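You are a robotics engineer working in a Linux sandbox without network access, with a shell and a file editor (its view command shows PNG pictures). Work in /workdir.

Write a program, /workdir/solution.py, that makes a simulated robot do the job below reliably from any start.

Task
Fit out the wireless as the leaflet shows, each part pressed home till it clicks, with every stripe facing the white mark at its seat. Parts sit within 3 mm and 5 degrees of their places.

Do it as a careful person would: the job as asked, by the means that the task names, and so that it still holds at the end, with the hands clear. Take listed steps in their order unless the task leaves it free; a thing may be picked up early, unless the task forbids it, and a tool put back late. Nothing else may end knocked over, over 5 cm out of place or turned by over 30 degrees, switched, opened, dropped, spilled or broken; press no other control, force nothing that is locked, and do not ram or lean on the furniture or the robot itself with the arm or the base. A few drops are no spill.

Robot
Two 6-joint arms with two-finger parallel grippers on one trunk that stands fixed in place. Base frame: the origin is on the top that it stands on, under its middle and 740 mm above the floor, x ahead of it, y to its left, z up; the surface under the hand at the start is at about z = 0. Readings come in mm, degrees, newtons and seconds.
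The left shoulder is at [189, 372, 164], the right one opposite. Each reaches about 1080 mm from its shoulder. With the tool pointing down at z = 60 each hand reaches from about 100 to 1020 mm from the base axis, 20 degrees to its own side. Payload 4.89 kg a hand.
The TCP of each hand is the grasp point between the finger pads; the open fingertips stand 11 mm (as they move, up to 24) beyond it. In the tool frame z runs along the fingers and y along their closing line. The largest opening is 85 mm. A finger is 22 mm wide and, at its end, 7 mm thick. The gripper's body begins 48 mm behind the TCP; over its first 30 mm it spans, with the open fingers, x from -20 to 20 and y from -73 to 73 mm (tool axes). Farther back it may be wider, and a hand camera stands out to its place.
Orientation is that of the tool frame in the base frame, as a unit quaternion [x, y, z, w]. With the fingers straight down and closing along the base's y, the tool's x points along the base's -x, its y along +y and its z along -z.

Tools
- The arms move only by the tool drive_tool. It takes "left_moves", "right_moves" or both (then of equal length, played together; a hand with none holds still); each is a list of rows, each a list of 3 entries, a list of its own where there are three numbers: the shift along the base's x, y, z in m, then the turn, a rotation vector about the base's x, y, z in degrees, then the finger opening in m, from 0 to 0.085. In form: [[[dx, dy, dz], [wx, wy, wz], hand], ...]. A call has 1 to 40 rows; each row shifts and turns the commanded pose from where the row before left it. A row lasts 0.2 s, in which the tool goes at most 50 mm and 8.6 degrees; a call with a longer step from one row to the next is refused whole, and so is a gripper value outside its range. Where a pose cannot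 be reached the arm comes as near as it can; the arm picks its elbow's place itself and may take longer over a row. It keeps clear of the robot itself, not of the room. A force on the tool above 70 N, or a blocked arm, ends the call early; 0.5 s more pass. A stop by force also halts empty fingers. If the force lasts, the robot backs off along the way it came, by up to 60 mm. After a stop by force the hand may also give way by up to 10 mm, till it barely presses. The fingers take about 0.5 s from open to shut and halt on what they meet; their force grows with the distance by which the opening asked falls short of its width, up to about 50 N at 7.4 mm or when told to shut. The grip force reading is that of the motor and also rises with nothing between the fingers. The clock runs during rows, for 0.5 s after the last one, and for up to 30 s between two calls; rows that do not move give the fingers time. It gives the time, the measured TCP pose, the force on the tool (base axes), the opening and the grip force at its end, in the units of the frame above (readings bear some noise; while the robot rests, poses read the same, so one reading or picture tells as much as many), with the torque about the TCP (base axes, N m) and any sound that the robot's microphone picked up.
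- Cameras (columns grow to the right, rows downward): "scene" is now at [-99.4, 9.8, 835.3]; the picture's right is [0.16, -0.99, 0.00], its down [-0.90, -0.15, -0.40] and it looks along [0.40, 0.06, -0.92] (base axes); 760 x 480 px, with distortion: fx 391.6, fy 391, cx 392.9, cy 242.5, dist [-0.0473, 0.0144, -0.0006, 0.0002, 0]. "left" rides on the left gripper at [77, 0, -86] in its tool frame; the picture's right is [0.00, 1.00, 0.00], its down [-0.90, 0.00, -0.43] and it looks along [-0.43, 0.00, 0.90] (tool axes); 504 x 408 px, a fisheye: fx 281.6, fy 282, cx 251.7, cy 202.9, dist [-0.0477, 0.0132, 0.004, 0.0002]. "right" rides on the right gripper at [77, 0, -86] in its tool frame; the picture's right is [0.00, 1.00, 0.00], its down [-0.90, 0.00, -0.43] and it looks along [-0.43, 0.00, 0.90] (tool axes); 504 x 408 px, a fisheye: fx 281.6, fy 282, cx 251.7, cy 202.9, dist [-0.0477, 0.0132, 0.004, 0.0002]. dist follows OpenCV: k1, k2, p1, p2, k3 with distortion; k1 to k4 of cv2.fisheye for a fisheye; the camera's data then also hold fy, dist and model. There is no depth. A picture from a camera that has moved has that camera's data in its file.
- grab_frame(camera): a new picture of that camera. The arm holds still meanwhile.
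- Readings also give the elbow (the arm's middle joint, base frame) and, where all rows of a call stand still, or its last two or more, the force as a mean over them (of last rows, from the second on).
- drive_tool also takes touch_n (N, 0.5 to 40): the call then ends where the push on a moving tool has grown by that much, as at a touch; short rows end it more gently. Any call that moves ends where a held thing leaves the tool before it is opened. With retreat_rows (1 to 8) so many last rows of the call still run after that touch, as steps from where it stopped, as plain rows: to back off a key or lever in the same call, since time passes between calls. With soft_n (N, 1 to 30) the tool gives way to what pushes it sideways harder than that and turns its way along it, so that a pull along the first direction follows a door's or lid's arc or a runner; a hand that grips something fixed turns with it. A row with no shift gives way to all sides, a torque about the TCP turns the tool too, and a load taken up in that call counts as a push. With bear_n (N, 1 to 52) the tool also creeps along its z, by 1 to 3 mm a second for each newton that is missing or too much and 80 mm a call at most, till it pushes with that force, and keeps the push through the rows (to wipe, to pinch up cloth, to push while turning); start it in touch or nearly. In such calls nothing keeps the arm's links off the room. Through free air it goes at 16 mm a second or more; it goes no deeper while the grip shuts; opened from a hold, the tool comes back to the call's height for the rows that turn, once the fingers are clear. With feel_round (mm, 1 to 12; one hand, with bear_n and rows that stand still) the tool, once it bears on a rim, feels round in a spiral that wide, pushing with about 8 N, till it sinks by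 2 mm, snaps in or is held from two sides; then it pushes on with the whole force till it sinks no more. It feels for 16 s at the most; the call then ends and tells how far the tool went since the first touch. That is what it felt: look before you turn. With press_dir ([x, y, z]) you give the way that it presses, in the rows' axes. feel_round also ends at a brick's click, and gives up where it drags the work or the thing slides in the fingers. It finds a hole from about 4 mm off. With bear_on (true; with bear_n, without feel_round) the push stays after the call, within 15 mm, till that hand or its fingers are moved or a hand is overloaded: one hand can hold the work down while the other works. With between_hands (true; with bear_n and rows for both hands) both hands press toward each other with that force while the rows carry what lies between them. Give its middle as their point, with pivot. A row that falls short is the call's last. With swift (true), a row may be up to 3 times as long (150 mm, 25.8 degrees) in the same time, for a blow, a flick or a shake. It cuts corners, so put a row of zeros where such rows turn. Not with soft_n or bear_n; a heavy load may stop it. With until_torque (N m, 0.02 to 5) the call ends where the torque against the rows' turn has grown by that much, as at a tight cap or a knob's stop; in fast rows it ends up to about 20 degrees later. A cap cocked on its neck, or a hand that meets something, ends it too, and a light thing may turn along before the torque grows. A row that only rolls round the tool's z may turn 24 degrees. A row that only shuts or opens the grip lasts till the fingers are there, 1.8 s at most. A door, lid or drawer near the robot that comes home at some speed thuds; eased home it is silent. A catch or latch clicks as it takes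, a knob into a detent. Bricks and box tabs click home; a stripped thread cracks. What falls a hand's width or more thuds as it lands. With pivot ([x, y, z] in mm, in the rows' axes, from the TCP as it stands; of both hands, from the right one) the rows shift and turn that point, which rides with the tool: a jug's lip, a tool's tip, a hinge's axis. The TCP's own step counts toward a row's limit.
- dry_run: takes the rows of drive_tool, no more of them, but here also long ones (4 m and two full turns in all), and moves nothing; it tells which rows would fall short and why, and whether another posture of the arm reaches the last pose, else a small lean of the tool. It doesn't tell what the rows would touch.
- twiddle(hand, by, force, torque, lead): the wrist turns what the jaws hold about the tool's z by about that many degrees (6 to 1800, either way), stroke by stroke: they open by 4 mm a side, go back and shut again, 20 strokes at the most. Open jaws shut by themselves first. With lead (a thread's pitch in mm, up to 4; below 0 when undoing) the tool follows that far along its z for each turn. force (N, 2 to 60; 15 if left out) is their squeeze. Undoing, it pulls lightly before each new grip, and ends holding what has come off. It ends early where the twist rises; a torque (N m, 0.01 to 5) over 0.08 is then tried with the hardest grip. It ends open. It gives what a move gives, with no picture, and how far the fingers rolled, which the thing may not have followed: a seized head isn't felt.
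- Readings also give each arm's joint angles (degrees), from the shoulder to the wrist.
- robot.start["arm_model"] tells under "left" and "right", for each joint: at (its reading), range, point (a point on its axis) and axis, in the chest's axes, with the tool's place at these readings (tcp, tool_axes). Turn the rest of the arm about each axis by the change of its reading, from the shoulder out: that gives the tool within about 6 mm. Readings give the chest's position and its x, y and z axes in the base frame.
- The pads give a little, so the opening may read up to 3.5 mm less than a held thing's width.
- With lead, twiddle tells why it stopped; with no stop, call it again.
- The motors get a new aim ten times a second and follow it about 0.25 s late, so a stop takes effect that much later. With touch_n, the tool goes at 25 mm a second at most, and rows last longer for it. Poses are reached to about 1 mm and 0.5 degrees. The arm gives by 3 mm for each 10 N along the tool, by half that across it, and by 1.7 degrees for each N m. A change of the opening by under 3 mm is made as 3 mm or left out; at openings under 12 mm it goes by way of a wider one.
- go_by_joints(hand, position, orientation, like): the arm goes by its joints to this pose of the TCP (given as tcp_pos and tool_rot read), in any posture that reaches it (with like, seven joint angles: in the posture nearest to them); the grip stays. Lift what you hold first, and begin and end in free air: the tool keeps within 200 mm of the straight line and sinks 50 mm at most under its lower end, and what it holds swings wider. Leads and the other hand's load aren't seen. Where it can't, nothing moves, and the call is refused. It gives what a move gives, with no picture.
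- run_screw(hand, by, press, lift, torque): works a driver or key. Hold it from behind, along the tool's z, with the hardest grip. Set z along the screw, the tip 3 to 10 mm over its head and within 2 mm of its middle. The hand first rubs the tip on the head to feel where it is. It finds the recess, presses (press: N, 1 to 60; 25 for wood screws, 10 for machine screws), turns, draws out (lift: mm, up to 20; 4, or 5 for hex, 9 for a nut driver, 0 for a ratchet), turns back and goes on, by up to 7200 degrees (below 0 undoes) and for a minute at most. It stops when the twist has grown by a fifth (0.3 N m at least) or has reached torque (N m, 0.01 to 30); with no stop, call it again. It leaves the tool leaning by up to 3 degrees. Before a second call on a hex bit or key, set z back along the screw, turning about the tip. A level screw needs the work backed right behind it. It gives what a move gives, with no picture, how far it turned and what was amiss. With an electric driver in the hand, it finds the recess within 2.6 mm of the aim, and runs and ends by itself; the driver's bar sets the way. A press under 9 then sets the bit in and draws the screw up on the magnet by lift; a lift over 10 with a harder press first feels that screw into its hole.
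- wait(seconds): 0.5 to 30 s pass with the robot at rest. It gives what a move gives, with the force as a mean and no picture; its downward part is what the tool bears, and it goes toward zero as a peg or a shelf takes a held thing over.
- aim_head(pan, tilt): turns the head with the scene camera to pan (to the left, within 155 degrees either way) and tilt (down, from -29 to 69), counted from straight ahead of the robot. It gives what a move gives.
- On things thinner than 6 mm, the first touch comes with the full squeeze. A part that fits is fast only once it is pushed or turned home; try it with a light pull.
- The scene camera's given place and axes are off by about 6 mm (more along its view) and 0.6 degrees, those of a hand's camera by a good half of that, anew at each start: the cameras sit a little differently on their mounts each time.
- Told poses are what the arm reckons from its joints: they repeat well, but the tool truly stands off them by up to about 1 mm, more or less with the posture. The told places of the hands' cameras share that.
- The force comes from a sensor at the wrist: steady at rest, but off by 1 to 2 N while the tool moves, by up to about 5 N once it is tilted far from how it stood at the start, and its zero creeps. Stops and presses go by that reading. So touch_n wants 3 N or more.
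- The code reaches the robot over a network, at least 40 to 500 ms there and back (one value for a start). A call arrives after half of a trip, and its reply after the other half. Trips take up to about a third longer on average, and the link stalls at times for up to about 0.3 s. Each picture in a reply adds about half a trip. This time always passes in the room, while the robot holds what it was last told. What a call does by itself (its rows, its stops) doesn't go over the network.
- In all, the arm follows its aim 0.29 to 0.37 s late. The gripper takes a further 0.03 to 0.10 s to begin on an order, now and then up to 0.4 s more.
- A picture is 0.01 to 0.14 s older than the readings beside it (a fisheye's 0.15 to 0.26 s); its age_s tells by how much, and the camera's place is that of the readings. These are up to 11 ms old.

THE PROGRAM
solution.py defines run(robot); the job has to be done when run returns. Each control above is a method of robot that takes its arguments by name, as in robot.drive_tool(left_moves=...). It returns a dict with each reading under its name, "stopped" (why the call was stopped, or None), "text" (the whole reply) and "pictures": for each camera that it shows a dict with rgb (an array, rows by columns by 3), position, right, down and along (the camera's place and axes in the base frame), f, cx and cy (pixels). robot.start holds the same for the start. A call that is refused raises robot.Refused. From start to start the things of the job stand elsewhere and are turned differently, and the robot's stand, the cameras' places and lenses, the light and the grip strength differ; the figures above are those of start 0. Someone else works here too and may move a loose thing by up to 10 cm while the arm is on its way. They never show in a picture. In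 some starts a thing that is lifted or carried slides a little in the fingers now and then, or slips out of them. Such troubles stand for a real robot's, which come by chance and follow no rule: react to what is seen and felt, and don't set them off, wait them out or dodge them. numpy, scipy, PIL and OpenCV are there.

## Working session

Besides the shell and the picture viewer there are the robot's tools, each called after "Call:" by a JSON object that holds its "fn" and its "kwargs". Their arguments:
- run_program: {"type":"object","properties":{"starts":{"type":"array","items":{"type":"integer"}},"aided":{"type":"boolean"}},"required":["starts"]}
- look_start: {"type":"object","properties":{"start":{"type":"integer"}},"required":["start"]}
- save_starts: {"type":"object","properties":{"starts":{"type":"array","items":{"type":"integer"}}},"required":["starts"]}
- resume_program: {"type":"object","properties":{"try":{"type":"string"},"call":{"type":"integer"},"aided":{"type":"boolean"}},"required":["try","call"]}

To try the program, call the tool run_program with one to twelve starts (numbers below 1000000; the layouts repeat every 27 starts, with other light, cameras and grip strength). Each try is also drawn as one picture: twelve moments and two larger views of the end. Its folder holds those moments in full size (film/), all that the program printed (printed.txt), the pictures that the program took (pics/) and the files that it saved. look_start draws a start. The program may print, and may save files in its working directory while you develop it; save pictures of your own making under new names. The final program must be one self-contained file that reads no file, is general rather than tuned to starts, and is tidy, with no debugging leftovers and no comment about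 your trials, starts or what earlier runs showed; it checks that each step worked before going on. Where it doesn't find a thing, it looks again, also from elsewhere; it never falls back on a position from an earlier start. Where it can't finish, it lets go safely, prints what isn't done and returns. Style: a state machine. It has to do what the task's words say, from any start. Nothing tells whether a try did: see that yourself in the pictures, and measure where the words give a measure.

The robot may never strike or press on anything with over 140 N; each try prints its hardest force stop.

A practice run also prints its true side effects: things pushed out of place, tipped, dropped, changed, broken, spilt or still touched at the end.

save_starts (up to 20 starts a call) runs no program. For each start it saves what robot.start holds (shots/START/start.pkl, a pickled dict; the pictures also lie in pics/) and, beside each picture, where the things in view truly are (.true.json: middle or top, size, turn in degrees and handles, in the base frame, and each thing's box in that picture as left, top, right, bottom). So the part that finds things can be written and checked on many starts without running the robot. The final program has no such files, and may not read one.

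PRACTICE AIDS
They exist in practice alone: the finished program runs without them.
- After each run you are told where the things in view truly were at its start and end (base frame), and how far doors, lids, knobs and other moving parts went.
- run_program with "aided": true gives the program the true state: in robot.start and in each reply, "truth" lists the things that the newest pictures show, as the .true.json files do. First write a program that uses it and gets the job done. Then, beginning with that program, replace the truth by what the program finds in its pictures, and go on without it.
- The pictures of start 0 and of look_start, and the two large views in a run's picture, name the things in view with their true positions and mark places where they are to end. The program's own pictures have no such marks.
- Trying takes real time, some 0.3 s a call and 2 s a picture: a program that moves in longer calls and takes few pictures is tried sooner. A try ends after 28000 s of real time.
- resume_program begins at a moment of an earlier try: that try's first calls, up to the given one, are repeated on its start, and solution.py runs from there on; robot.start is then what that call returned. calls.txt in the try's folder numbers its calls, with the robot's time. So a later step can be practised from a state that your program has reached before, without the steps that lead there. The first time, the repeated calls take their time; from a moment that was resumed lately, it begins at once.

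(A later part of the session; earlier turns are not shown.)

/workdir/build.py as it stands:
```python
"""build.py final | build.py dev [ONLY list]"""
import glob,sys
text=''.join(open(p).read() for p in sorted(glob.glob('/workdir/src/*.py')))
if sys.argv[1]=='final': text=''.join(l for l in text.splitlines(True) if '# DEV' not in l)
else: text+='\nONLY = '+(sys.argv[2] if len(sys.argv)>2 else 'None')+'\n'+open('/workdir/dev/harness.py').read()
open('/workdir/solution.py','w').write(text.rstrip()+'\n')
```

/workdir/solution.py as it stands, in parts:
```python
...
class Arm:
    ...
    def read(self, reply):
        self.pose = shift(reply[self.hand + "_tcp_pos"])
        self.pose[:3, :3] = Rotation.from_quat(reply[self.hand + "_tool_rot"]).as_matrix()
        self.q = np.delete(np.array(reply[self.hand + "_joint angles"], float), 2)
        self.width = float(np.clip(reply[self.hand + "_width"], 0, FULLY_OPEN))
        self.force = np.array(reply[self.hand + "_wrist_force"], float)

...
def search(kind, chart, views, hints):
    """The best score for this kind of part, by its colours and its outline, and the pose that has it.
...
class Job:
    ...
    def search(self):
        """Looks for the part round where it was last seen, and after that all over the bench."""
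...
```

```bash
cd /workdir && sed -n 1,75p runs/035_start118/trace.txt | cut -c1-260; cat dev/odd.py dev/summ.py | head -60
```

```text
cwd /workdir/runs/035_start118
[0s cpu1 #0] start 
[3s cpu1 #0] survey 
[120s cpu10 #17] plan_ahead 
[120s cpu10 #17] next_step red valve
[120s cpu10 #17] approach 
[135s cpu11 #18] grasp 
  refit 0.83
[145s cpu11 #19] pass_to_top 
  refit 0.77
[168s cpu12 #21] measure 
  sight 0.84
  sight 0.94
  sight 0.89
  sight 0.89
stripes [[107.86, 1.21], [74.25, 0.04], [19.24, 0.02]] expected 64.0 seen 64.6 1.16
[185s cpu13 #25] come_over_seat 
[193s cpu13 #26] lower 
touch at 18.9 [0.3 0.1 0.9] 
touch at 18.9 [0.3 0.  0.6] 
[202s cpu13 #27] feel_round 
   TEXT None ["right joints allow a turn about the tool's z of: [110.0, -230.0]", 'the right tool went since the first touch: [1.0, 5.4, -3.1]']
felt 15.9 [1.2 5. ] 
feel_round: the red valve does not go in
[220s cpu13 #27] recover 
[223s cpu13 #27] measure 
  sight 0.72
  sight 0.92
  sight 0.48
  sight 0.81
stripes [[118.86, 0.98], [103.35, 0.83], [44.75, 0.32]] expected 97.0 seen 103.3 1.18
[247s cpu15 #31] come_over_seat 
[252s cpu15 #32] lower 
touch at 14.3 [ 0.5 -0.3  1. ] 
touch at 14.3 [ 0.2 -0.6  1.1] 
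[262s cpu15 #33] feel_round 
   TEXT None ["right joints allow a turn about the tool's z of: [120.0, -230.0]", 'the right tool went since the first touch: [2.7, 4.6, -3.2]']
felt 10.8 [2.7 4.1] 
feel_round: the red valve does not go in
[279s cpu15 #33] recover 
[282s cpu15 #33] measure 
  sight 0.67
  sight 0.81
  sight 0.79
  sight 0.8
stripes [[74.9, 1.02], [145.33, 0.15], [117.75, 0.08]] expected 100.0 seen 99.1 1.14
[301s cpu16 #37] come_over_seat 
[308s cpu17 #38] lower 
touch at 13.1 [0.1 0.8 1.5] 
touch at 13.1 [0.7 1.  1.1] 
[317s cpu17 #39] feel_round 
   TEXT stopped in row 3 (right hand): it sank and bears again, or is held from two sides; the commanded pose is now the measured one ["right joints allow a turn about the tool's z of: [120.0, -220.0]", 'the right tool went since the first touch: [-0.8, 0.3, -
felt 1.1 [-0.9  0.2] 
[323s cpu17 #39] align 
[324s cpu17 #39] centre_key 
   TEXT None ["right joints allow a turn about the tool's z of: [130.0, -210.0]"]
   TEXT stopped in row 15 (right hand): the torque grew by the amount asked; the commanded pose is now the measured one ["right joints allow a turn about the tool's z of: [130.0, -210.0]", 'stopped in row 15 (right hand): the torque grew by the amount asked; t
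key 14.1 [ 1.4 -1.7  0.5]
   TEXT None ["right joints allow a turn about the tool's z of: [110.0, -230.0]"]
   TEXT stopped in row 14 (right hand): the torque grew by the amount asked; the commanded pose is now the measured one ["right joints allow a turn about the tool's z of: [110.0, -230.0]", 'stopped in row 14 (right hand): the torque grew by the amount asked; t
key -14.9 [ 0.4 -0.4  0.2]
keymid -0.4
[339s cpu17 #39] press 
  push -1.2 [-0.2 -0.2  6.2] 
  push -1.6 [-1.6 -1.2 13.8] 
  push -2.0 [-1.7 -2.1 22.8] 
  push -2.6 [-0.1 -2.8 30.4] snap
[350s cpu17 #39] inspect 
inspect red valve 0.89 [-0.3 -0.2  0.1] -0.1
   TRUTH [-1.   0.   0.5] yaw 0.0 tilt 0
[356s cpu17 #40] plan_ahead 
[356s cpu17 #40] next_step gold valve
[356s cpu17 #40] approach 
[367s cpu18 #41] grasp 
  refit 0.82
"""odd.py RUN : only the steps of summ.py in which something happened"""
import subprocess,sys,re
for l in subprocess.run(['python3','/workdir/dev/summ.py']+sys.argv[1:],capture_output=True,text=True).stdout.splitlines():
    t=re.findall(r' T([+-]\d+)',l); striped=not l.startswith(('can','knob'))
    if l.startswith('==') or re.search(r'\||LAY|SEARCH|TAMP|FIND|OFF|felt',l) or (striped and t and abs(int(t[0]))>2): print(l[:int(__import__('os').environ.get('W',700))])
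import sys,glob,re
for d in sorted(sum([glob.glob(f'/workdir/runs/{a}*') for a in sys.argv[1:]],[])):
    print('==',d.split('/')[-1]); line=''; n='0'; last=None
    for l in open(d+'/trace.txt'):
        l=l.rstrip()
        m=re.match(r'\[(\d+)s cpu\d+ #(\d+)\] (\w+) ?(.*)',l)
        if m:
            n=m[2]
            if m[3]=='next_step':
                if line: print(line)
                line=f'{m[4][:6]:6s} #{n}'; last=None
            elif m[3] in('pass_back','lay_down','search','tamp','find_in_hand'): line+=' '+m[3].upper()
        elif l.startswith('stripes'): x=re.search(r'expected (\S+) seen (\S+) (\S+)',l); line+=f' s{x[3]}' if float(x[3])<.6 or abs(float(x[2])-float(x[1]))>8 else ' s'
        elif l.startswith('key '): pass
        elif l.startswith('keymid'): line+=' K'+l.split()[1]
        elif l.startswith('  sight'): line+=' v'+l.split()[1] if float(l.split()[1])<.55 else ''
        elif 'TEXT' in l or 'torque grew' in l or l.startswith('cwd'): pass
        elif l.startswith('skirt'): line+=' sk'+re.sub(r' +',' ',l[5:])
        elif l.startswith('  refit'): line+=' r'+l.split()[1] if float(l.split()[1])<.55 else ''
        elif l.startswith('align'): line+=' a'+l.split()[1]
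        elif l.startswith('felt'): line+=' felt'+re.sub(r' +',' ',l[4:])
        elif l.startswith('misfit'): line+=' m'+l.split()[1] if float(l.split()[1])>.5 else ''
        elif l.startswith('touch'): line+=' h'+l.split()[2]
        elif l.startswith('  push'):
            if 'snap' in l: line+=' F'+re.findall(r'-?[\d.]+',l.split('[')[1])[2]
        elif l.startswith('inspect ') : line+=' i'+l.split(']')[1].strip()+('/'+l.split('[')[0].split()[-1] if float(l.split('[')[0].split()[-1])<.6 else '')
        elif 'TRUTH' in l: x=list(map(float,re.findall(r'-?[\d.]+',l))); line+=f' T{x[3]:+.0f}'+(f' OFF{x[:3]} tilt{x[4]}' if max(map(abs,x[:2]))>2 or abs(x[2])>1.1 or x[4]>1 else '')
        elif l!=last: line+=f' |#{n} '+l.strip()[:120]+'|'; last=l
    print(line)
```

Call:
{"fn": "run_program", "kwargs": {"starts": [131,132,133,134,135,136,137,138], "aided": true}}

```text
start 131: the program ran to its end; ended at 1354 s after 590 calls; force stops 0; side effects: none; picture: runs/036_start131/film.png
truly, at the start (base frame, mm): wireless case middle [254.0, 33.0, 33.0], turned -180.0 degrees; red valve middle [461.0, 174.0, 15.0], turned -73.0 degrees; gold valve middle [217.0, 397.0, 15.0], turned 28.0 degrees; grey valve middle [337.0, 394.0, 18.0], turned 14.0 degrees; clear valve middle [138.0, -212.0, 19.0], turned 29.0 degrees; blue valve middle [240.0, -160.0, 17.0], turned 73.0 degrees; green coil middle [206.0, 225.0, 15.0], turned 75.0 degrees; screening can middle [437.0, 388.0, 22.0], turned 179.0 degrees; orange coil middle [481.0, -278.0, 15.0], turned 97.0 degrees; screening can middle [367.0, -222.0, 22.0], turned 0.0 degrees; fluted knob middle [557.0, 243.0, 9.0], turned -110.0 degrees; fluted knob middle [471.0, -120.0, 9.0], turned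 82.0 degrees; tuning dial middle [451.0, -210.0, 11.0], turned -92.0 degrees; wireless leaflet middle [625.0, -15.0, 133.0], turned -90.0 degrees; coffer lid middle [645.0, -475.0, 59.0], turned to -0.0 degrees (shut 0.0, open 100.0); spares coffer middle [646.0, -475.0, 28.0], turned -84.0 degrees
truly, at the end (base frame, mm): wireless case middle [254.0, 34.0, 33.0], turned -180.0 degrees; red valve middle [374.0, -18.0, 97.0], turned -180.0 degrees; gold valve middle [314.0, -18.0, 101.0], turned 180.0 degrees; grey valve middle [254.0, -18.0, 104.0], turned -179.0 degrees; clear valve middle [194.0, -19.0, 107.0], turned -180.0 degrees; blue valve middle [134.0, -19.0, 102.0], turned -180.0 degrees; screening can middle [134.0, 73.0, 88.0], turned -70.0 degrees; screening can middle [374.0, 74.0, 88.0], turned 180.0 degrees; fluted knob middle [194.0, 78.0, 63.0], turned -100.0 degrees; fluted knob middle [314.0, 79.0, 63.0], turned 107.0 degrees; tuning dial middle [254.0, 74.0, 65.0], turned -180.0 degrees; wireless leaflet middle [625.0, -15.0, 133.0], turned -90.0 degrees; long valve rack middle [309.0, 283.0, 11.0], turned -72.0 degrees
truly, parts that move: coffer lid turns from 0 (shut) to 100 (open) degrees: -0 at the start, -0 to -0 on the way, -0 at the end
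end 1354.3 cpu 51 MB 243

start 132: the program ran to its end; ended at 1209 s after 578 calls; force stops 0; side effects: none; picture: runs/036_start132/film.png
truly, at the start (base frame, mm): wireless case middle [212.0, -59.0, 33.0], turned -89.0 degrees; red valve middle [262.0, 345.0, 15.0], turned 149.0 degrees; gold valve middle [204.0, 201.0, 19.0], turned 160.0 degrees; grey valve middle [235.0, 275.0, 18.0], turned 107.0 degrees; clear valve middle [280.0, -513.0, 19.0], turned -46.0 degrees; blue valve middle [377.0, -535.0, 17.0], turned 11.0 degrees; green coil middle [463.0, -19.0, 15.0], turned -63.0 degrees; screening can middle [482.0, 331.0, 22.0], turned -68.0 degrees; orange coil middle [442.0, -205.0, 15.0], turned -87.0 degrees; screening can middle [399.0, -302.0, 22.0], turned -13.0 degrees; fluted knob middle [487.0, 184.0, 9.0], turned -91.0 degrees; fluted knob middle [359.0, -172.0, 9.0], turned 72.0 degrees; tuning dial middle [433.0, -125.0, 11.0], turned -95.0 degrees; wireless leaflet middle [625.0, -65.0, 133.0], turned -90.0 degrees; long valve rack middle [300.0, 281.0, 11.0], turned -105.0 degrees; coffer lid middle [645.0, -525.0, 59.0], turned to -0.0 degrees (shut 0.0, open 100.0)
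truly, at the end (base frame, mm): wireless case middle [212.0, -59.0, 33.0], turned -89.0 degrees; red valve middle [260.0, 63.0, 97.0], turned -89.0 degrees; gold valve middle [262.0, 3.0, 101.0], turned -88.0 degrees; grey valve middle [264.0, -57.0, 104.0], turned -89.0 degrees; clear valve middle [265.0, -117.0, 107.0], turned -88.0 degrees; blue valve middle [267.0, -177.0, 102.0], turned -89.0 degrees; screening can middle [169.0, 60.0, 88.0], turned 31.0 degrees; screening can middle [175.0, -180.0, 88.0], turned -28.0 degrees; fluted knob middle [168.0, -120.0, 63.0], turned 168.0 degrees; fluted knob middle [165.0, 0.0, 63.0], turned 91.0 degrees; tuning dial middle [172.0, -60.0, 65.0], turned -89.0 degrees; short valve rack middle [266.0, -365.0, 11.0], turned -90.0 degrees
truly, parts that move: coffer lid turns from 0 (shut) to 100 (open) degrees: -0 at the start, -0 to -0 on the way, -0 at the end
end 1209.0 cpu 53 MB 244

start 133: the program ran to its end; ended at 1185 s after 588 calls; force stops 0; side effects: none; picture: runs/036_start133/film.png
truly, at the start (base frame, mm): wireless case middle [331.0, 64.0, 33.0], turned -90.0 degrees; red valve middle [310.0, 461.0, 15.0], turned -149.0 degrees; gold valve middle [187.0, 48.0, 15.0], turned -21.0 degrees; grey valve middle [244.0, 401.0, 18.0], turned -48.0 degrees; clear valve middle [464.0, -178.0, 19.0], turned 171.0 degrees; blue valve middle [404.0, -396.0, 17.0], turned -123.0 degrees; green coil middle [149.0, 190.0, 15.0], turned -30.0 degrees; screening can middle [353.0, 374.0, 22.0], turned 148.0 degrees; orange coil middle [479.0, 11.0, 15.0], turned -161.0 degrees; screening can middle [76.0, -278.0, 22.0], turned -136.0 degrees; fluted knob middle [362.0, 497.0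, 9.0], turned -5.0 degrees; fluted knob middle [566.0, -179.0, 9.0], turned 152.0 degrees; tuning dial middle [364.0, -218.0, 11.0], turned -54.0 degrees; wireless leaflet middle [625.0, 85.0, 133.0], turned -90.0 degrees; coffer lid middle [645.0, -375.0, 59.0], turned to -0.0 degrees (shut 0.0, open 100.0); spares coffer middle [646.0, -375.0, 28.0], turned -84.0 degrees
truly, at the end (base frame, mm): wireless case middle [331.0, 64.0, 33.0], turned -90.0 degrees; red valve middle [382.0, 185.0, 97.0], turned -89.0 degrees; gold valve middle [383.0, 125.0, 101.0], turned -90.0 degrees; grey valve middle [383.0, 65.0, 104.0], turned -90.0 degrees; clear valve middle [384.0, 5.0, 107.0], turned -89.0 degrees; blue valve middle [384.0, -55.0, 102.0], turned -89.0 degrees; screening can middle [290.0, 184.0, 88.0], turned 0.0 degrees; screening can middle [292.0, -56.0, 88.0], turned -80.0 degrees; fluted knob middle [286.0, 124.0, 63.0], turned -75.0 degrees; fluted knob middle [287.0, 4.0, 63.0], turned 173.0 degrees; tuning dial middle [291.0, 64.0, 65.0], turned -90.0 degrees; short valve rack middle [266.0, -215.0, 11.0], turned -90.0 degrees; wireless leaflet middle [625.0, 85.0, 133.0], turned -90.0 degrees
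truly, parts that move: coffer lid turns from 0 (shut) to 100 (open) degrees: -0 at the start, -0 to -0 on the way, -0 at the end
end 1184.6 cpu 53 MB 247

start 134: the program ran to its end; ended at 1417 s after 682 calls; force stops 0; side effects: none; picture: runs/036_start134/film.png
truly, at the start (base frame, mm): wireless case middle [344.0, -156.0, 33.0], turned -93.0 degrees; red valve middle [171.0, -110.0, 15.0], turned 3.0 degrees; gold valve middle [364.0, 84.0, 15.0], turned 176.0 degrees; grey valve middle [86.0, 204.0, 18.0], turned 58.0 degrees; clear valve middle [353.0, -379.0, 19.0], turned 62.0 degrees; blue valve middle [213.0, -348.0, 17.0], turned 132.0 degrees; green coil middle [346.0, 222.0, 15.0], turned 148.0 degrees; screening can middle [461.0, 217.0, 22.0], turned -110.0 degrees; orange coil middle [453.0, -471.0, 15.0], turned -36.0 degrees; screening can middle [227.0, -645.0, 22.0], turned 168.0 degrees; fluted knob middle [450.0, 93.0, 9.0], turned 169.0 degrees; fluted knob middle [175.0, -254.0, 9.0], turned -72.0 degrees; tuning dial middle [434.0, -566.0, 11.0], turned 119.0 degrees; wireless leaflet middle [602.0, -113.0, 133.0], turned -95.0 degrees
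truly, at the end (base frame, mm): wireless case middle [344.0, -156.0, 33.0], turned -93.0 degrees; red valve middle [401.0, -39.0, 97.0], turned -93.0 degrees; gold valve middle [398.0, -99.0, 101.0], turned -92.0 degrees; grey valve middle [395.0, -159.0, 104.0], turned -93.0 degrees; clear valve middle [393.0, -219.0, 107.0], turned -93.0 degrees; blue valve middle [390.0, -279.0, 102.0], turned -92.0 degrees; screening can middle [309.0, -35.0, 88.0], turned -4.0 degrees; screening can middle [298.0, -274.0, 88.0], turned 47.0 degrees; fluted knob middle [296.0, -214.0, 63.0], turned 155.0 degrees; fluted knob middle [301.0, -94.0, 63.0], turned -74.0 degrees; tuning dial middle [304.0, -155.0, 65.0], turned -93.0 degrees; short valve rack middle [259.0, -453.0, 11.0], turned -93.0 degrees
truly, parts that move: coffer lid turns from 0 (shut) to 100 (open) degrees: -0 at the start, -0 to -0 on the way, -0 at the end
end 1416.6 cpu 66 MB 235

start 135: the program ran to its end; ended at 1229 s after 575 calls; force stops 0; side effects: none; picture: runs/036_start135/film.png
truly, at the start (base frame, mm): wireless case middle [336.0, 135.0, 33.0], turned -90.0 degrees; red valve middle [195.0, 508.0, 15.0], turned 22.0 degrees; gold valve middle [320.0, 346.0, 15.0], turned 13.0 degrees; grey valve middle [267.0, 610.0, 21.0], turned 56.0 degrees; clear valve middle [426.0, -360.0, 19.0], turned 66.0 degrees; blue valve middle [149.0, 164.0, 17.0], turned -154.0 degrees; green coil middle [401.0, 453.0, 15.0], turned 109.0 degrees; screening can middle [171.0, 269.0, 22.0], turned 114.0 degrees; orange coil middle [391.0, -251.0, 15.0], turned -88.0 degrees; screening can middle [417.0, -163.0, 22.0], turned 108.0 degrees; fluted knob middle [157.0,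 353.0, 9.0], turned -176.0 degrees; fluted knob middle [139.0, -44.0, 9.0], turned 81.0 degrees; tuning dial middle [118.0, -276.0, 11.0], turned 154.0 degrees; wireless leaflet middle [606.0, 204.0, 133.0], turned -97.0 degrees; coffer lid middle [645.0, -325.0, 59.0], turned to -0.0 degrees (shut 0.0, open 100.0); spares coffer middle [646.0, -325.0, 28.0], turned -84.0 degrees
truly, at the end (base frame, mm): wireless case middle [335.0, 135.0, 33.0], turned -90.0 degrees; red valve middle [387.0, 255.0, 97.0], turned -90.0 degrees; gold valve middle [387.0, 195.0, 101.0], turned -90.0 degrees; grey valve middle [387.0, 135.0, 104.0], turned -89.0 degrees; clear valve middle [388.0, 75.0, 107.0], turned -89.0 degrees; blue valve middle [388.0, 15.0, 102.0], turned -90.0 degrees; screening can middle [295.0, 255.0, 88.0], turned -49.0 degrees; screening can middle [296.0, 15.0, 88.0], turned 111.0 degrees; fluted knob middle [290.0, 195.0, 63.0], turned 165.0 degrees; fluted knob middle [291.0, 75.0, 63.0], turned 62.0 degrees; tuning dial middle [295.0, 135.0, 65.0], turned -90.0 degrees
truly, parts that move: coffer lid turns from 0 (shut) to 100 (open) degrees: -0 at the start, -0 to -0 on the way, -0 at the end
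end 1228.7 cpu 58 MB 238

start 136: the program ran to its end; ended at 1262 s after 608 calls; force stops 0; side effects: none; picture: runs/036_start136/film.png
truly, at the start (base frame, mm): wireless case middle [297.0, -67.0, 33.0], turned -28.0 degrees; red valve middle [152.0, 253.0, 15.0], turned -33.0 degrees; gold valve middle [253.0, 173.0, 15.0], turned -10.0 degrees; grey valve middle [425.0, 308.0, 18.0], turned 108.0 degrees; clear valve middle [292.0, -509.0, 19.0], turned -67.0 degrees; blue valve middle [324.0, -448.0, 17.0], turned 23.0 degrees; green coil middle [469.0, 252.0, 16.0], turned 26.0 degrees; screening can middle [330.0, 196.0, 22.0], turned 152.0 degrees; orange coil middle [390.0, -350.0, 15.0], turned 48.0 degrees; screening can middle [399.0, -280.0, 22.0], turned 152.0 degrees; fluted knob middle [286.0, 371.0, 9.0], turned -68.0 degrees; fluted knob middle [443.0, -474.0, 9.0], turned -3.0 degrees; tuning dial middle [532.0, -309.0, 11.0], turned -52.0 degrees; wireless leaflet middle [622.0, -36.0, 133.0], turned -88.0 degrees; coffer lid middle [645.0, -525.0, 59.0], turned to -0.0 degrees (shut 0.0, open 100.0)
truly, at the end (base frame, mm): wireless case middle [297.0, -67.0, 33.0], turned -28.0 degrees; red valve middle [215.0, 34.0, 97.0], turned -29.0 degrees; gold valve middle [268.0, 6.0, 101.0], turned -28.0 degrees; grey valve middle [321.0, -21.0, 104.0], turned -28.0 degrees; clear valve middle [374.0, -49.0, 107.0], turned -28.0 degrees; blue valve middle [427.0, -77.0, 102.0], turned -28.0 degrees; screening can middle [172.0, -47.0, 88.0], turned 13.0 degrees; screening can middle [385.0, -159.0, 88.0], turned 62.0 degrees; fluted knob middle [329.0, -135.0, 63.0], turned -22.0 degrees; fluted knob middle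 [223.0, -79.0, 63.0], turned 64.0 degrees; tuning dial middle [278.0, -103.0, 65.0], turned -28.0 degrees; wireless leaflet middle [622.0, -36.0, 133.0], turned -88.0 degrees
truly, parts that move: coffer lid turns from 0 (shut) to 100 (open) degrees: -0 at the start, -0 to -0 on the way, -0 at the end
end 1261.9 cpu 60 MB 228

start 137: the program ran to its end; ended at 1309 s after 610 calls; force stops 0; side effects: none; picture: runs/036_start137/film.png
truly, at the start (base frame, mm): wireless case middle [361.0, 107.0, 33.0], turned -93.0 degrees; red valve middle [204.0, 486.0, 15.0], turned -123.0 degrees; gold valve middle [182.0, 300.0, 15.0], turned -38.0 degrees; grey valve middle [246.0, 637.0, 18.0], turned 129.0 degrees; clear valve middle [192.0, -124.0, 19.0], turned -13.0 degrees; blue valve middle [179.0, -34.0, 17.0], turned -98.0 degrees; green coil middle [408.0, 362.0, 15.0], turned -44.0 degrees; screening can middle [468.0, 540.0, 22.0], turned 44.0 degrees; orange coil middle [391.0, -149.0, 15.0], turned 2.0 degrees; screening can middle [268.0, -343.0, 22.0], turned 158.0 degrees; fluted knob middle [372.0, 451.0, 9.0], turned -107.0 degrees; fluted knob middle [479.0, -185.0, 9.0], turned 137.0 degrees; tuning dial middle [158.0, -256.0, 11.0], turned 16.0 degrees; wireless leaflet middle [590.0, 98.0, 133.0], turned -92.0 degrees; coffer lid middle [645.0, -325.0, 59.0], turned to -0.0 degrees (shut 0.0, open 100.0); spares coffer middle [646.0, -325.0, 28.0], turned -84.0 degrees
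truly, at the end (base frame, mm): wireless case middle [361.0, 107.0, 33.0], turned -93.0 degrees; red valve middle [419.0, 224.0, 97.0], turned -94.0 degrees; gold valve middle [416.0, 164.0, 101.0], turned -93.0 degrees; grey valve middle [413.0, 104.0, 104.0], turned -93.0 degrees; clear valve middle [409.0, 44.0, 107.0], turned -93.0 degrees; blue valve middle [406.0, -15.0, 102.0], turned -94.0 degrees; screening can middle [328.0, 229.0, 88.0], turned -154.0 degrees; screening can middle [314.0, -10.0, 88.0], turned 17.0 degrees; fluted knob middle [319.0, 170.0, 63.0], turned -153.0 degrees; fluted knob middle [312.0, 50.0, 63.0], turned 151.0 degrees; tuning dial middle [321.0, 110.0, 65.0], turned -93.0 degrees; wireless leaflet middle [590.0, 98.0, 133.0], turned -92.0 degrees; short valve rack middle [266.0, -165.0, 11.0], turned -90.0 degrees
truly, parts that move: coffer lid turns from 0 (shut) to 100 (open) degrees: -0 at the start, -0 to -0 on the way, -0 at the end
end 1309.3 cpu 54 MB 245

start 138: the program ran to its end; ended at 1192 s after 598 calls; force stops 0; side effects: none; picture: runs/036_start138/film.png
truly, at the start (base frame, mm): wireless case middle [352.0, -151.0, 33.0], turned -92.0 degrees; red valve middle [365.0, 79.0, 15.0], turned -130.0 degrees; gold valve middle [383.0, 245.0, 15.0], turned 73.0 degrees; grey valve middle [169.0, -7.0, 18.0], turned 125.0 degrees; clear valve middle [322.0, -546.0, 19.0], turned -4.0 degrees; blue valve middle [499.0, -221.0, 17.0], turned 22.0 degrees; green coil middle [166.0, 87.0, 15.0], turned -173.0 degrees; screening can middle [149.0, 240.0, 22.0], turned -102.0 degrees; orange coil middle [137.0, -277.0, 15.0], turned -20.0 degrees; screening can middle [187.0,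 -629.0, 22.0], turned -105.0 degrees; fluted knob middle [101.0, 55.0, 9.0], turned -12.0 degrees; fluted knob middle [398.0, -351.0, 9.0], turned 82.0 degrees; tuning dial middle [365.0, -448.0, 11.0], turned 122.0 degrees; wireless leaflet middle [625.0, -165.0, 133.0], turned -90.0 degrees; long valve rack middle [266.0, 150.0, 11.0], turned -90.0 degrees; short valve rack middle [266.0, -465.0, 11.0], turned -90.0 degrees
truly, at the end (base frame, mm): wireless case middle [352.0, -151.0, 33.0], turned -92.0 degrees; red valve middle [407.0, -32.0, 97.0], turned -92.0 degrees; gold valve middle [405.0, -92.0, 101.0], turned -92.0 degrees; grey valve middle [403.0, -152.0, 104.0], turned -91.0 degrees; clear valve middle [402.0, -212.0, 107.0], turned -92.0 degrees; blue valve middle [400.0, -272.0, 102.0], turned -92.0 degrees; screening can middle [315.0, -30.0, 88.0], turned -71.0 degrees; screening can middle [308.0, -270.0, 88.0], turned -81.0 degrees; fluted knob middle [308.0, -90.0, 63.0], turned -29.0 degrees; fluted knob middle [305.0, -210.0, 63.0], turned 110.0 degrees; tuning dial middle [312.0, -150.0, 65.0], turned -92.0 degrees; wireless leaflet middle [625.0, -165.0, 133.0], turned -90.0 degrees
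truly, parts that move: coffer lid turns from 0 (shut) to 100 (open) degrees: -0 at the start, -0 to -0 on the way, -0 at the end
end 1192.3 cpu 55 MB 236
```

```bash
cd /workdir && python3 dev/odd.py 036 | cut -c1-400
```

```text
== 036_start131
green  #72 s h11.3 h4.0 K2.4 TAMP F34.5 i-0.3 T-1
dial   #118 h10.4 h9.4 felt 0.8 [ 1. -0.6] sk 2.1 [0.8 0.2 3.1] a1.9 a-0.0 F30.4 i0.2 T+0
== 036_start132
== 036_start133
can    #107 h14.2 h14.2 felt 0.4 [0.9 0.1] F30.3 i0.0 T+10
== 036_start134
grey v #39 |#41 STOP stopped in row 9 (right hand): the held thing left the tool; the commanded pose is now the measured one 316.9| |#41 pass_to_top: a part slipped out of the right hand| SEARCH |#41 fallen [365. 252.  17.] -> [365. 252.  18.] 0.82 0| LAY_DOWN s h0.2 K0.3 F28.3 i-0.9 T+0
clear  #72 r0.51 |#74 pass_to_top: the clear valve is not plainly seen in the hand| FIND_IN_HAND |#76 found 0.7 5| s h1.6 K3.3 F25.8 i-0.5 T+0
green  #88 |#92 HEARD thud 797.3| |#92 STOP stopped in row 8 (right hand): the held thing left the tool; the commanded pose is now the measured one 797.3| |#92 measure: a part slipped out of the right hand| SEARCH |#93 fallen [232. 111.  15.] -> [233. 109.  16.] 0.84 5| s h1.0 K0.7 F25.6 i-2.0 T-1
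can    #122 h14.8 h14.7 felt 1.2 [-1.3 -0.8] F31.2 i0.0 T+89
== 036_start135
== 036_start136
gold v #27 LAY_DOWN s h16.6 h6.1 h6.1 K1.4 F34.3 i-0.1 T+0
clear  #62 s0.08 |#66 measure: the clear valve's stripe was not made out| s h1.7 K0.0 F23.5 i-2.4 T-1
knob   #135 h2.7 TAMP F19.6 i0.0 T+6
== 036_start137
red va #17 r0.29 FIND_IN_HAND |#19 found 0.93 74| |#22 pass_to_top: the hands can't meet| LAY_DOWN s h0.8 K0.8 F24.9 i-1.2 T-1
can    #110 h12.7 h12.7 felt -3.0 [-1. 0.2] snap i0.0 T+110
== 036_start138
clear  #61 r0.49 |#63 pass_to_top: the clear valve is not plainly seen in the hand| FIND_IN_HAND |#65 found 0.61 6| s h2.9 K0.9 F25.9 i-0.1/0.46 T+0
```

```bash
cd /workdir && python3 build.py final && python3 -m py_compile solution.py && wc solution.py && awk 'length>120{print FILENAME": "FNR": "length}' solution.py; grep -n "print(\|open(\|DEV\|import " solution.py | cut -c1-150; python3 -m pyflakes solution.py 2>&1 | head; python3 - <<'E'
import ast,re,collections
src=open('/workdir/solution.py').read(); t=ast.parse(src)
names=collections.Counter(re.findall(r'[A-Za-z_]\w*',re.sub(r'""".*?"""|#[^\n]*','',src,flags=re.S)))
print([n for n,c in names.items() if c==1 and re.search(r'(def|class) '+n+r'\b|^\s*(\w+, )*'+n+r'(, \w+)* = |self\.'+n+' = ',src,flags=re.M)])
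# unused locals
for f in ast.walk(t):
    if isinstance(f,ast.FunctionDef):
        st={n.id for n in ast.walk(f) if isinstance(n,ast.Name) and isinstance(n.ctx,ast.Store)}|{a.arg for a in f.args.args}
        ld={n.id for n in ast.walk(f) if isinstance(n,ast.Name) and isinstance(n.ctx,ast.Load)}
        u=st-ld-{'_','self'}
        if u: print(f.name,u)
E
sed -n 1,130p solution.py
```

```text
  2826  16996 138527 solution.py
9:import contextlib
10:import copy
11:import heapq
12:import itertools
13:from dataclasses import dataclass, replace
14:from functools import cached_property, lru_cache, partial
16:import cv2
17:import numpy as np
18:from scipy.optimize import least_squares
19:from scipy.sparse.csgraph import dijkstra
20:from scipy.spatial.transform import Rotation
2303:                print(f"{state.__name__}: {trouble}")
2740:            print(f"Not done: the {name} has not clicked at {self.step.place}")
2742:            print(f"Not done: the {name}'s stripe is {abs(turned):.0f} degrees off its mark")
2818:            print(f"finish: {trouble}")
2821:                print(f"Not done: {step.kind.name} at {step.place}")
python3.13: No module named pyflakes
['__post_init__']
"""Fit out the wireless: five valves, two coils, two cans, the dial and two knobs.

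The program is a state machine (class Job). It surveys the bench with the hand cameras and
then takes the parts in the leaflet's order. One hand picks a lying part up and passes it
to the other, which holds it by its top. The free hand's camera measures how the part and
its stripe sit in that grip. The part is lowered into its seat by feel and pressed till it
is heard to click. All lengths are in mm, all angles in degrees.
"""
import contextlib
import copy
import heapq
import itertools
from dataclasses import dataclass, replace
from functools import cached_property, lru_cache, partial

import cv2
import numpy as np
from scipy.optimize import least_squares
from scipy.sparse.csgraph import dijkstra
from scipy.spatial.transform import Rotation

HANDS = ("left", "right")
X, Y, Z = np.eye(3)


# ---------------------------------------------------------------- poses

def unit(v):
    v = np.asarray(v, float)
    return v / (np.linalg.norm(v, axis=-1, keepdims=True) + 1e-12)


def heading(angle):
    """The level direction at this angle from x."""
    a = np.radians(angle)
    return np.stack([np.cos(a), np.sin(a), np.zeros_like(a)], -1)


def bearing(v):
    return np.degrees(np.arctan2(v[..., 1], v[..., 0]))


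def wrap(angle):
    return (angle + 180.0) % 360.0 - 180.0


def angle_between(a, b):
    return np.degrees(np.arccos(np.clip(np.sum(unit(a) * unit(b), -1), -1, 1)))


def shift(v):
    pose = np.eye(4)
    pose[:3, 3] = v
    return pose


def turn(rotvec):
    pose = np.eye(4)
    pose[:3, :3] = cv2.Rodrigues(np.radians(np.asarray(rotvec, float)))[0]
    return pose


def spins(angles):
    return np.array([turn(Z * angle) for angle in angles])


def frame(origin, z, x=None):
    """The pose at origin with this z axis, and with its x axis as near to x as can be."""
    z = unit(z)
    if x is None:
        x = X if abs(z[0]) < 0.8 else Y
    y = unit(np.cross(z, x))
    pose = shift(origin)
    pose[:3, :3] = np.stack([np.cross(y, z), y, z], 1)
    return pose


def upright(origin, yaw):
    return frame(origin, Z, heading(yaw))


def inverse(pose):
    return np.linalg.inv(pose)


def transform(pose, points):
    return np.asarray(points, float) @ pose[:3, :3].T + pose[:3, 3]


def difference(a, b):
    """Shift and rotation vector, in base axes, that lead from pose a to pose b."""
    rotvec = Rotation.from_matrix(b[:3, :3] @ a[:3, :3].T).as_rotvec(degrees=True)
    return b[:3, 3] - a[:3, 3], rotvec


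def between(a, b, count):
    """Evenly spaced poses after a, up to b."""
    step, rotvec = difference(a, b)
    poses = np.tile(a, (count, 1, 1))
    for pose, share in zip(poses, np.arange(1, count + 1) / count):
        pose[:3, :3] = turn(rotvec * share)[:3, :3] @ a[:3, :3]
        pose[:3, 3] += step * share
    return poses


def grid(xs, ys, z=0.0):
    """Points on a level grid: a row for each y, a column for each x."""
    return np.stack(np.meshgrid(xs, ys, [z]), -1)[:, :, 0].astype(float)


def leaning(lean, sides):
    """Lines of sight that lean from straight down, so as to look from each of the sides."""
    return -Z * np.cos(np.radians(lean)) - heading(np.asarray(sides, float)) * np.sin(np.radians(lean))


# ---------------------------------------------------------------- the robot's body

SHOULDER = np.array([60.0, -420.0, 164.0])  # of the right arm; the left is its mirror image
UPPER_ARM, FOREARM, WRIST_SIDE, WRIST_LINK, TOOL_LENGTH = 425.0, 392.0, 134.0, 100.0, 242.0
JOINT_LOW = np.array([-120.0, -70.0, 12.0, -60.0, 16.0, -172.0])
JOINT_HIGH = np.array([120.0, 95.0, 161.0, 230.0, 164.0, 172.0])
JOINT_TRAVEL = np.array([9.0, 10.0, 7.0, 4.0, 4.0, 1.6])  # mm that a degree moves the arm
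FULLY_OPEN = 85.0


def mirror(hand, poses):
    flip = np.array([1.0, -1.0 if hand == "left" else 1.0, 1.0, 1.0])
    return poses * flip[:, None] * flip
```

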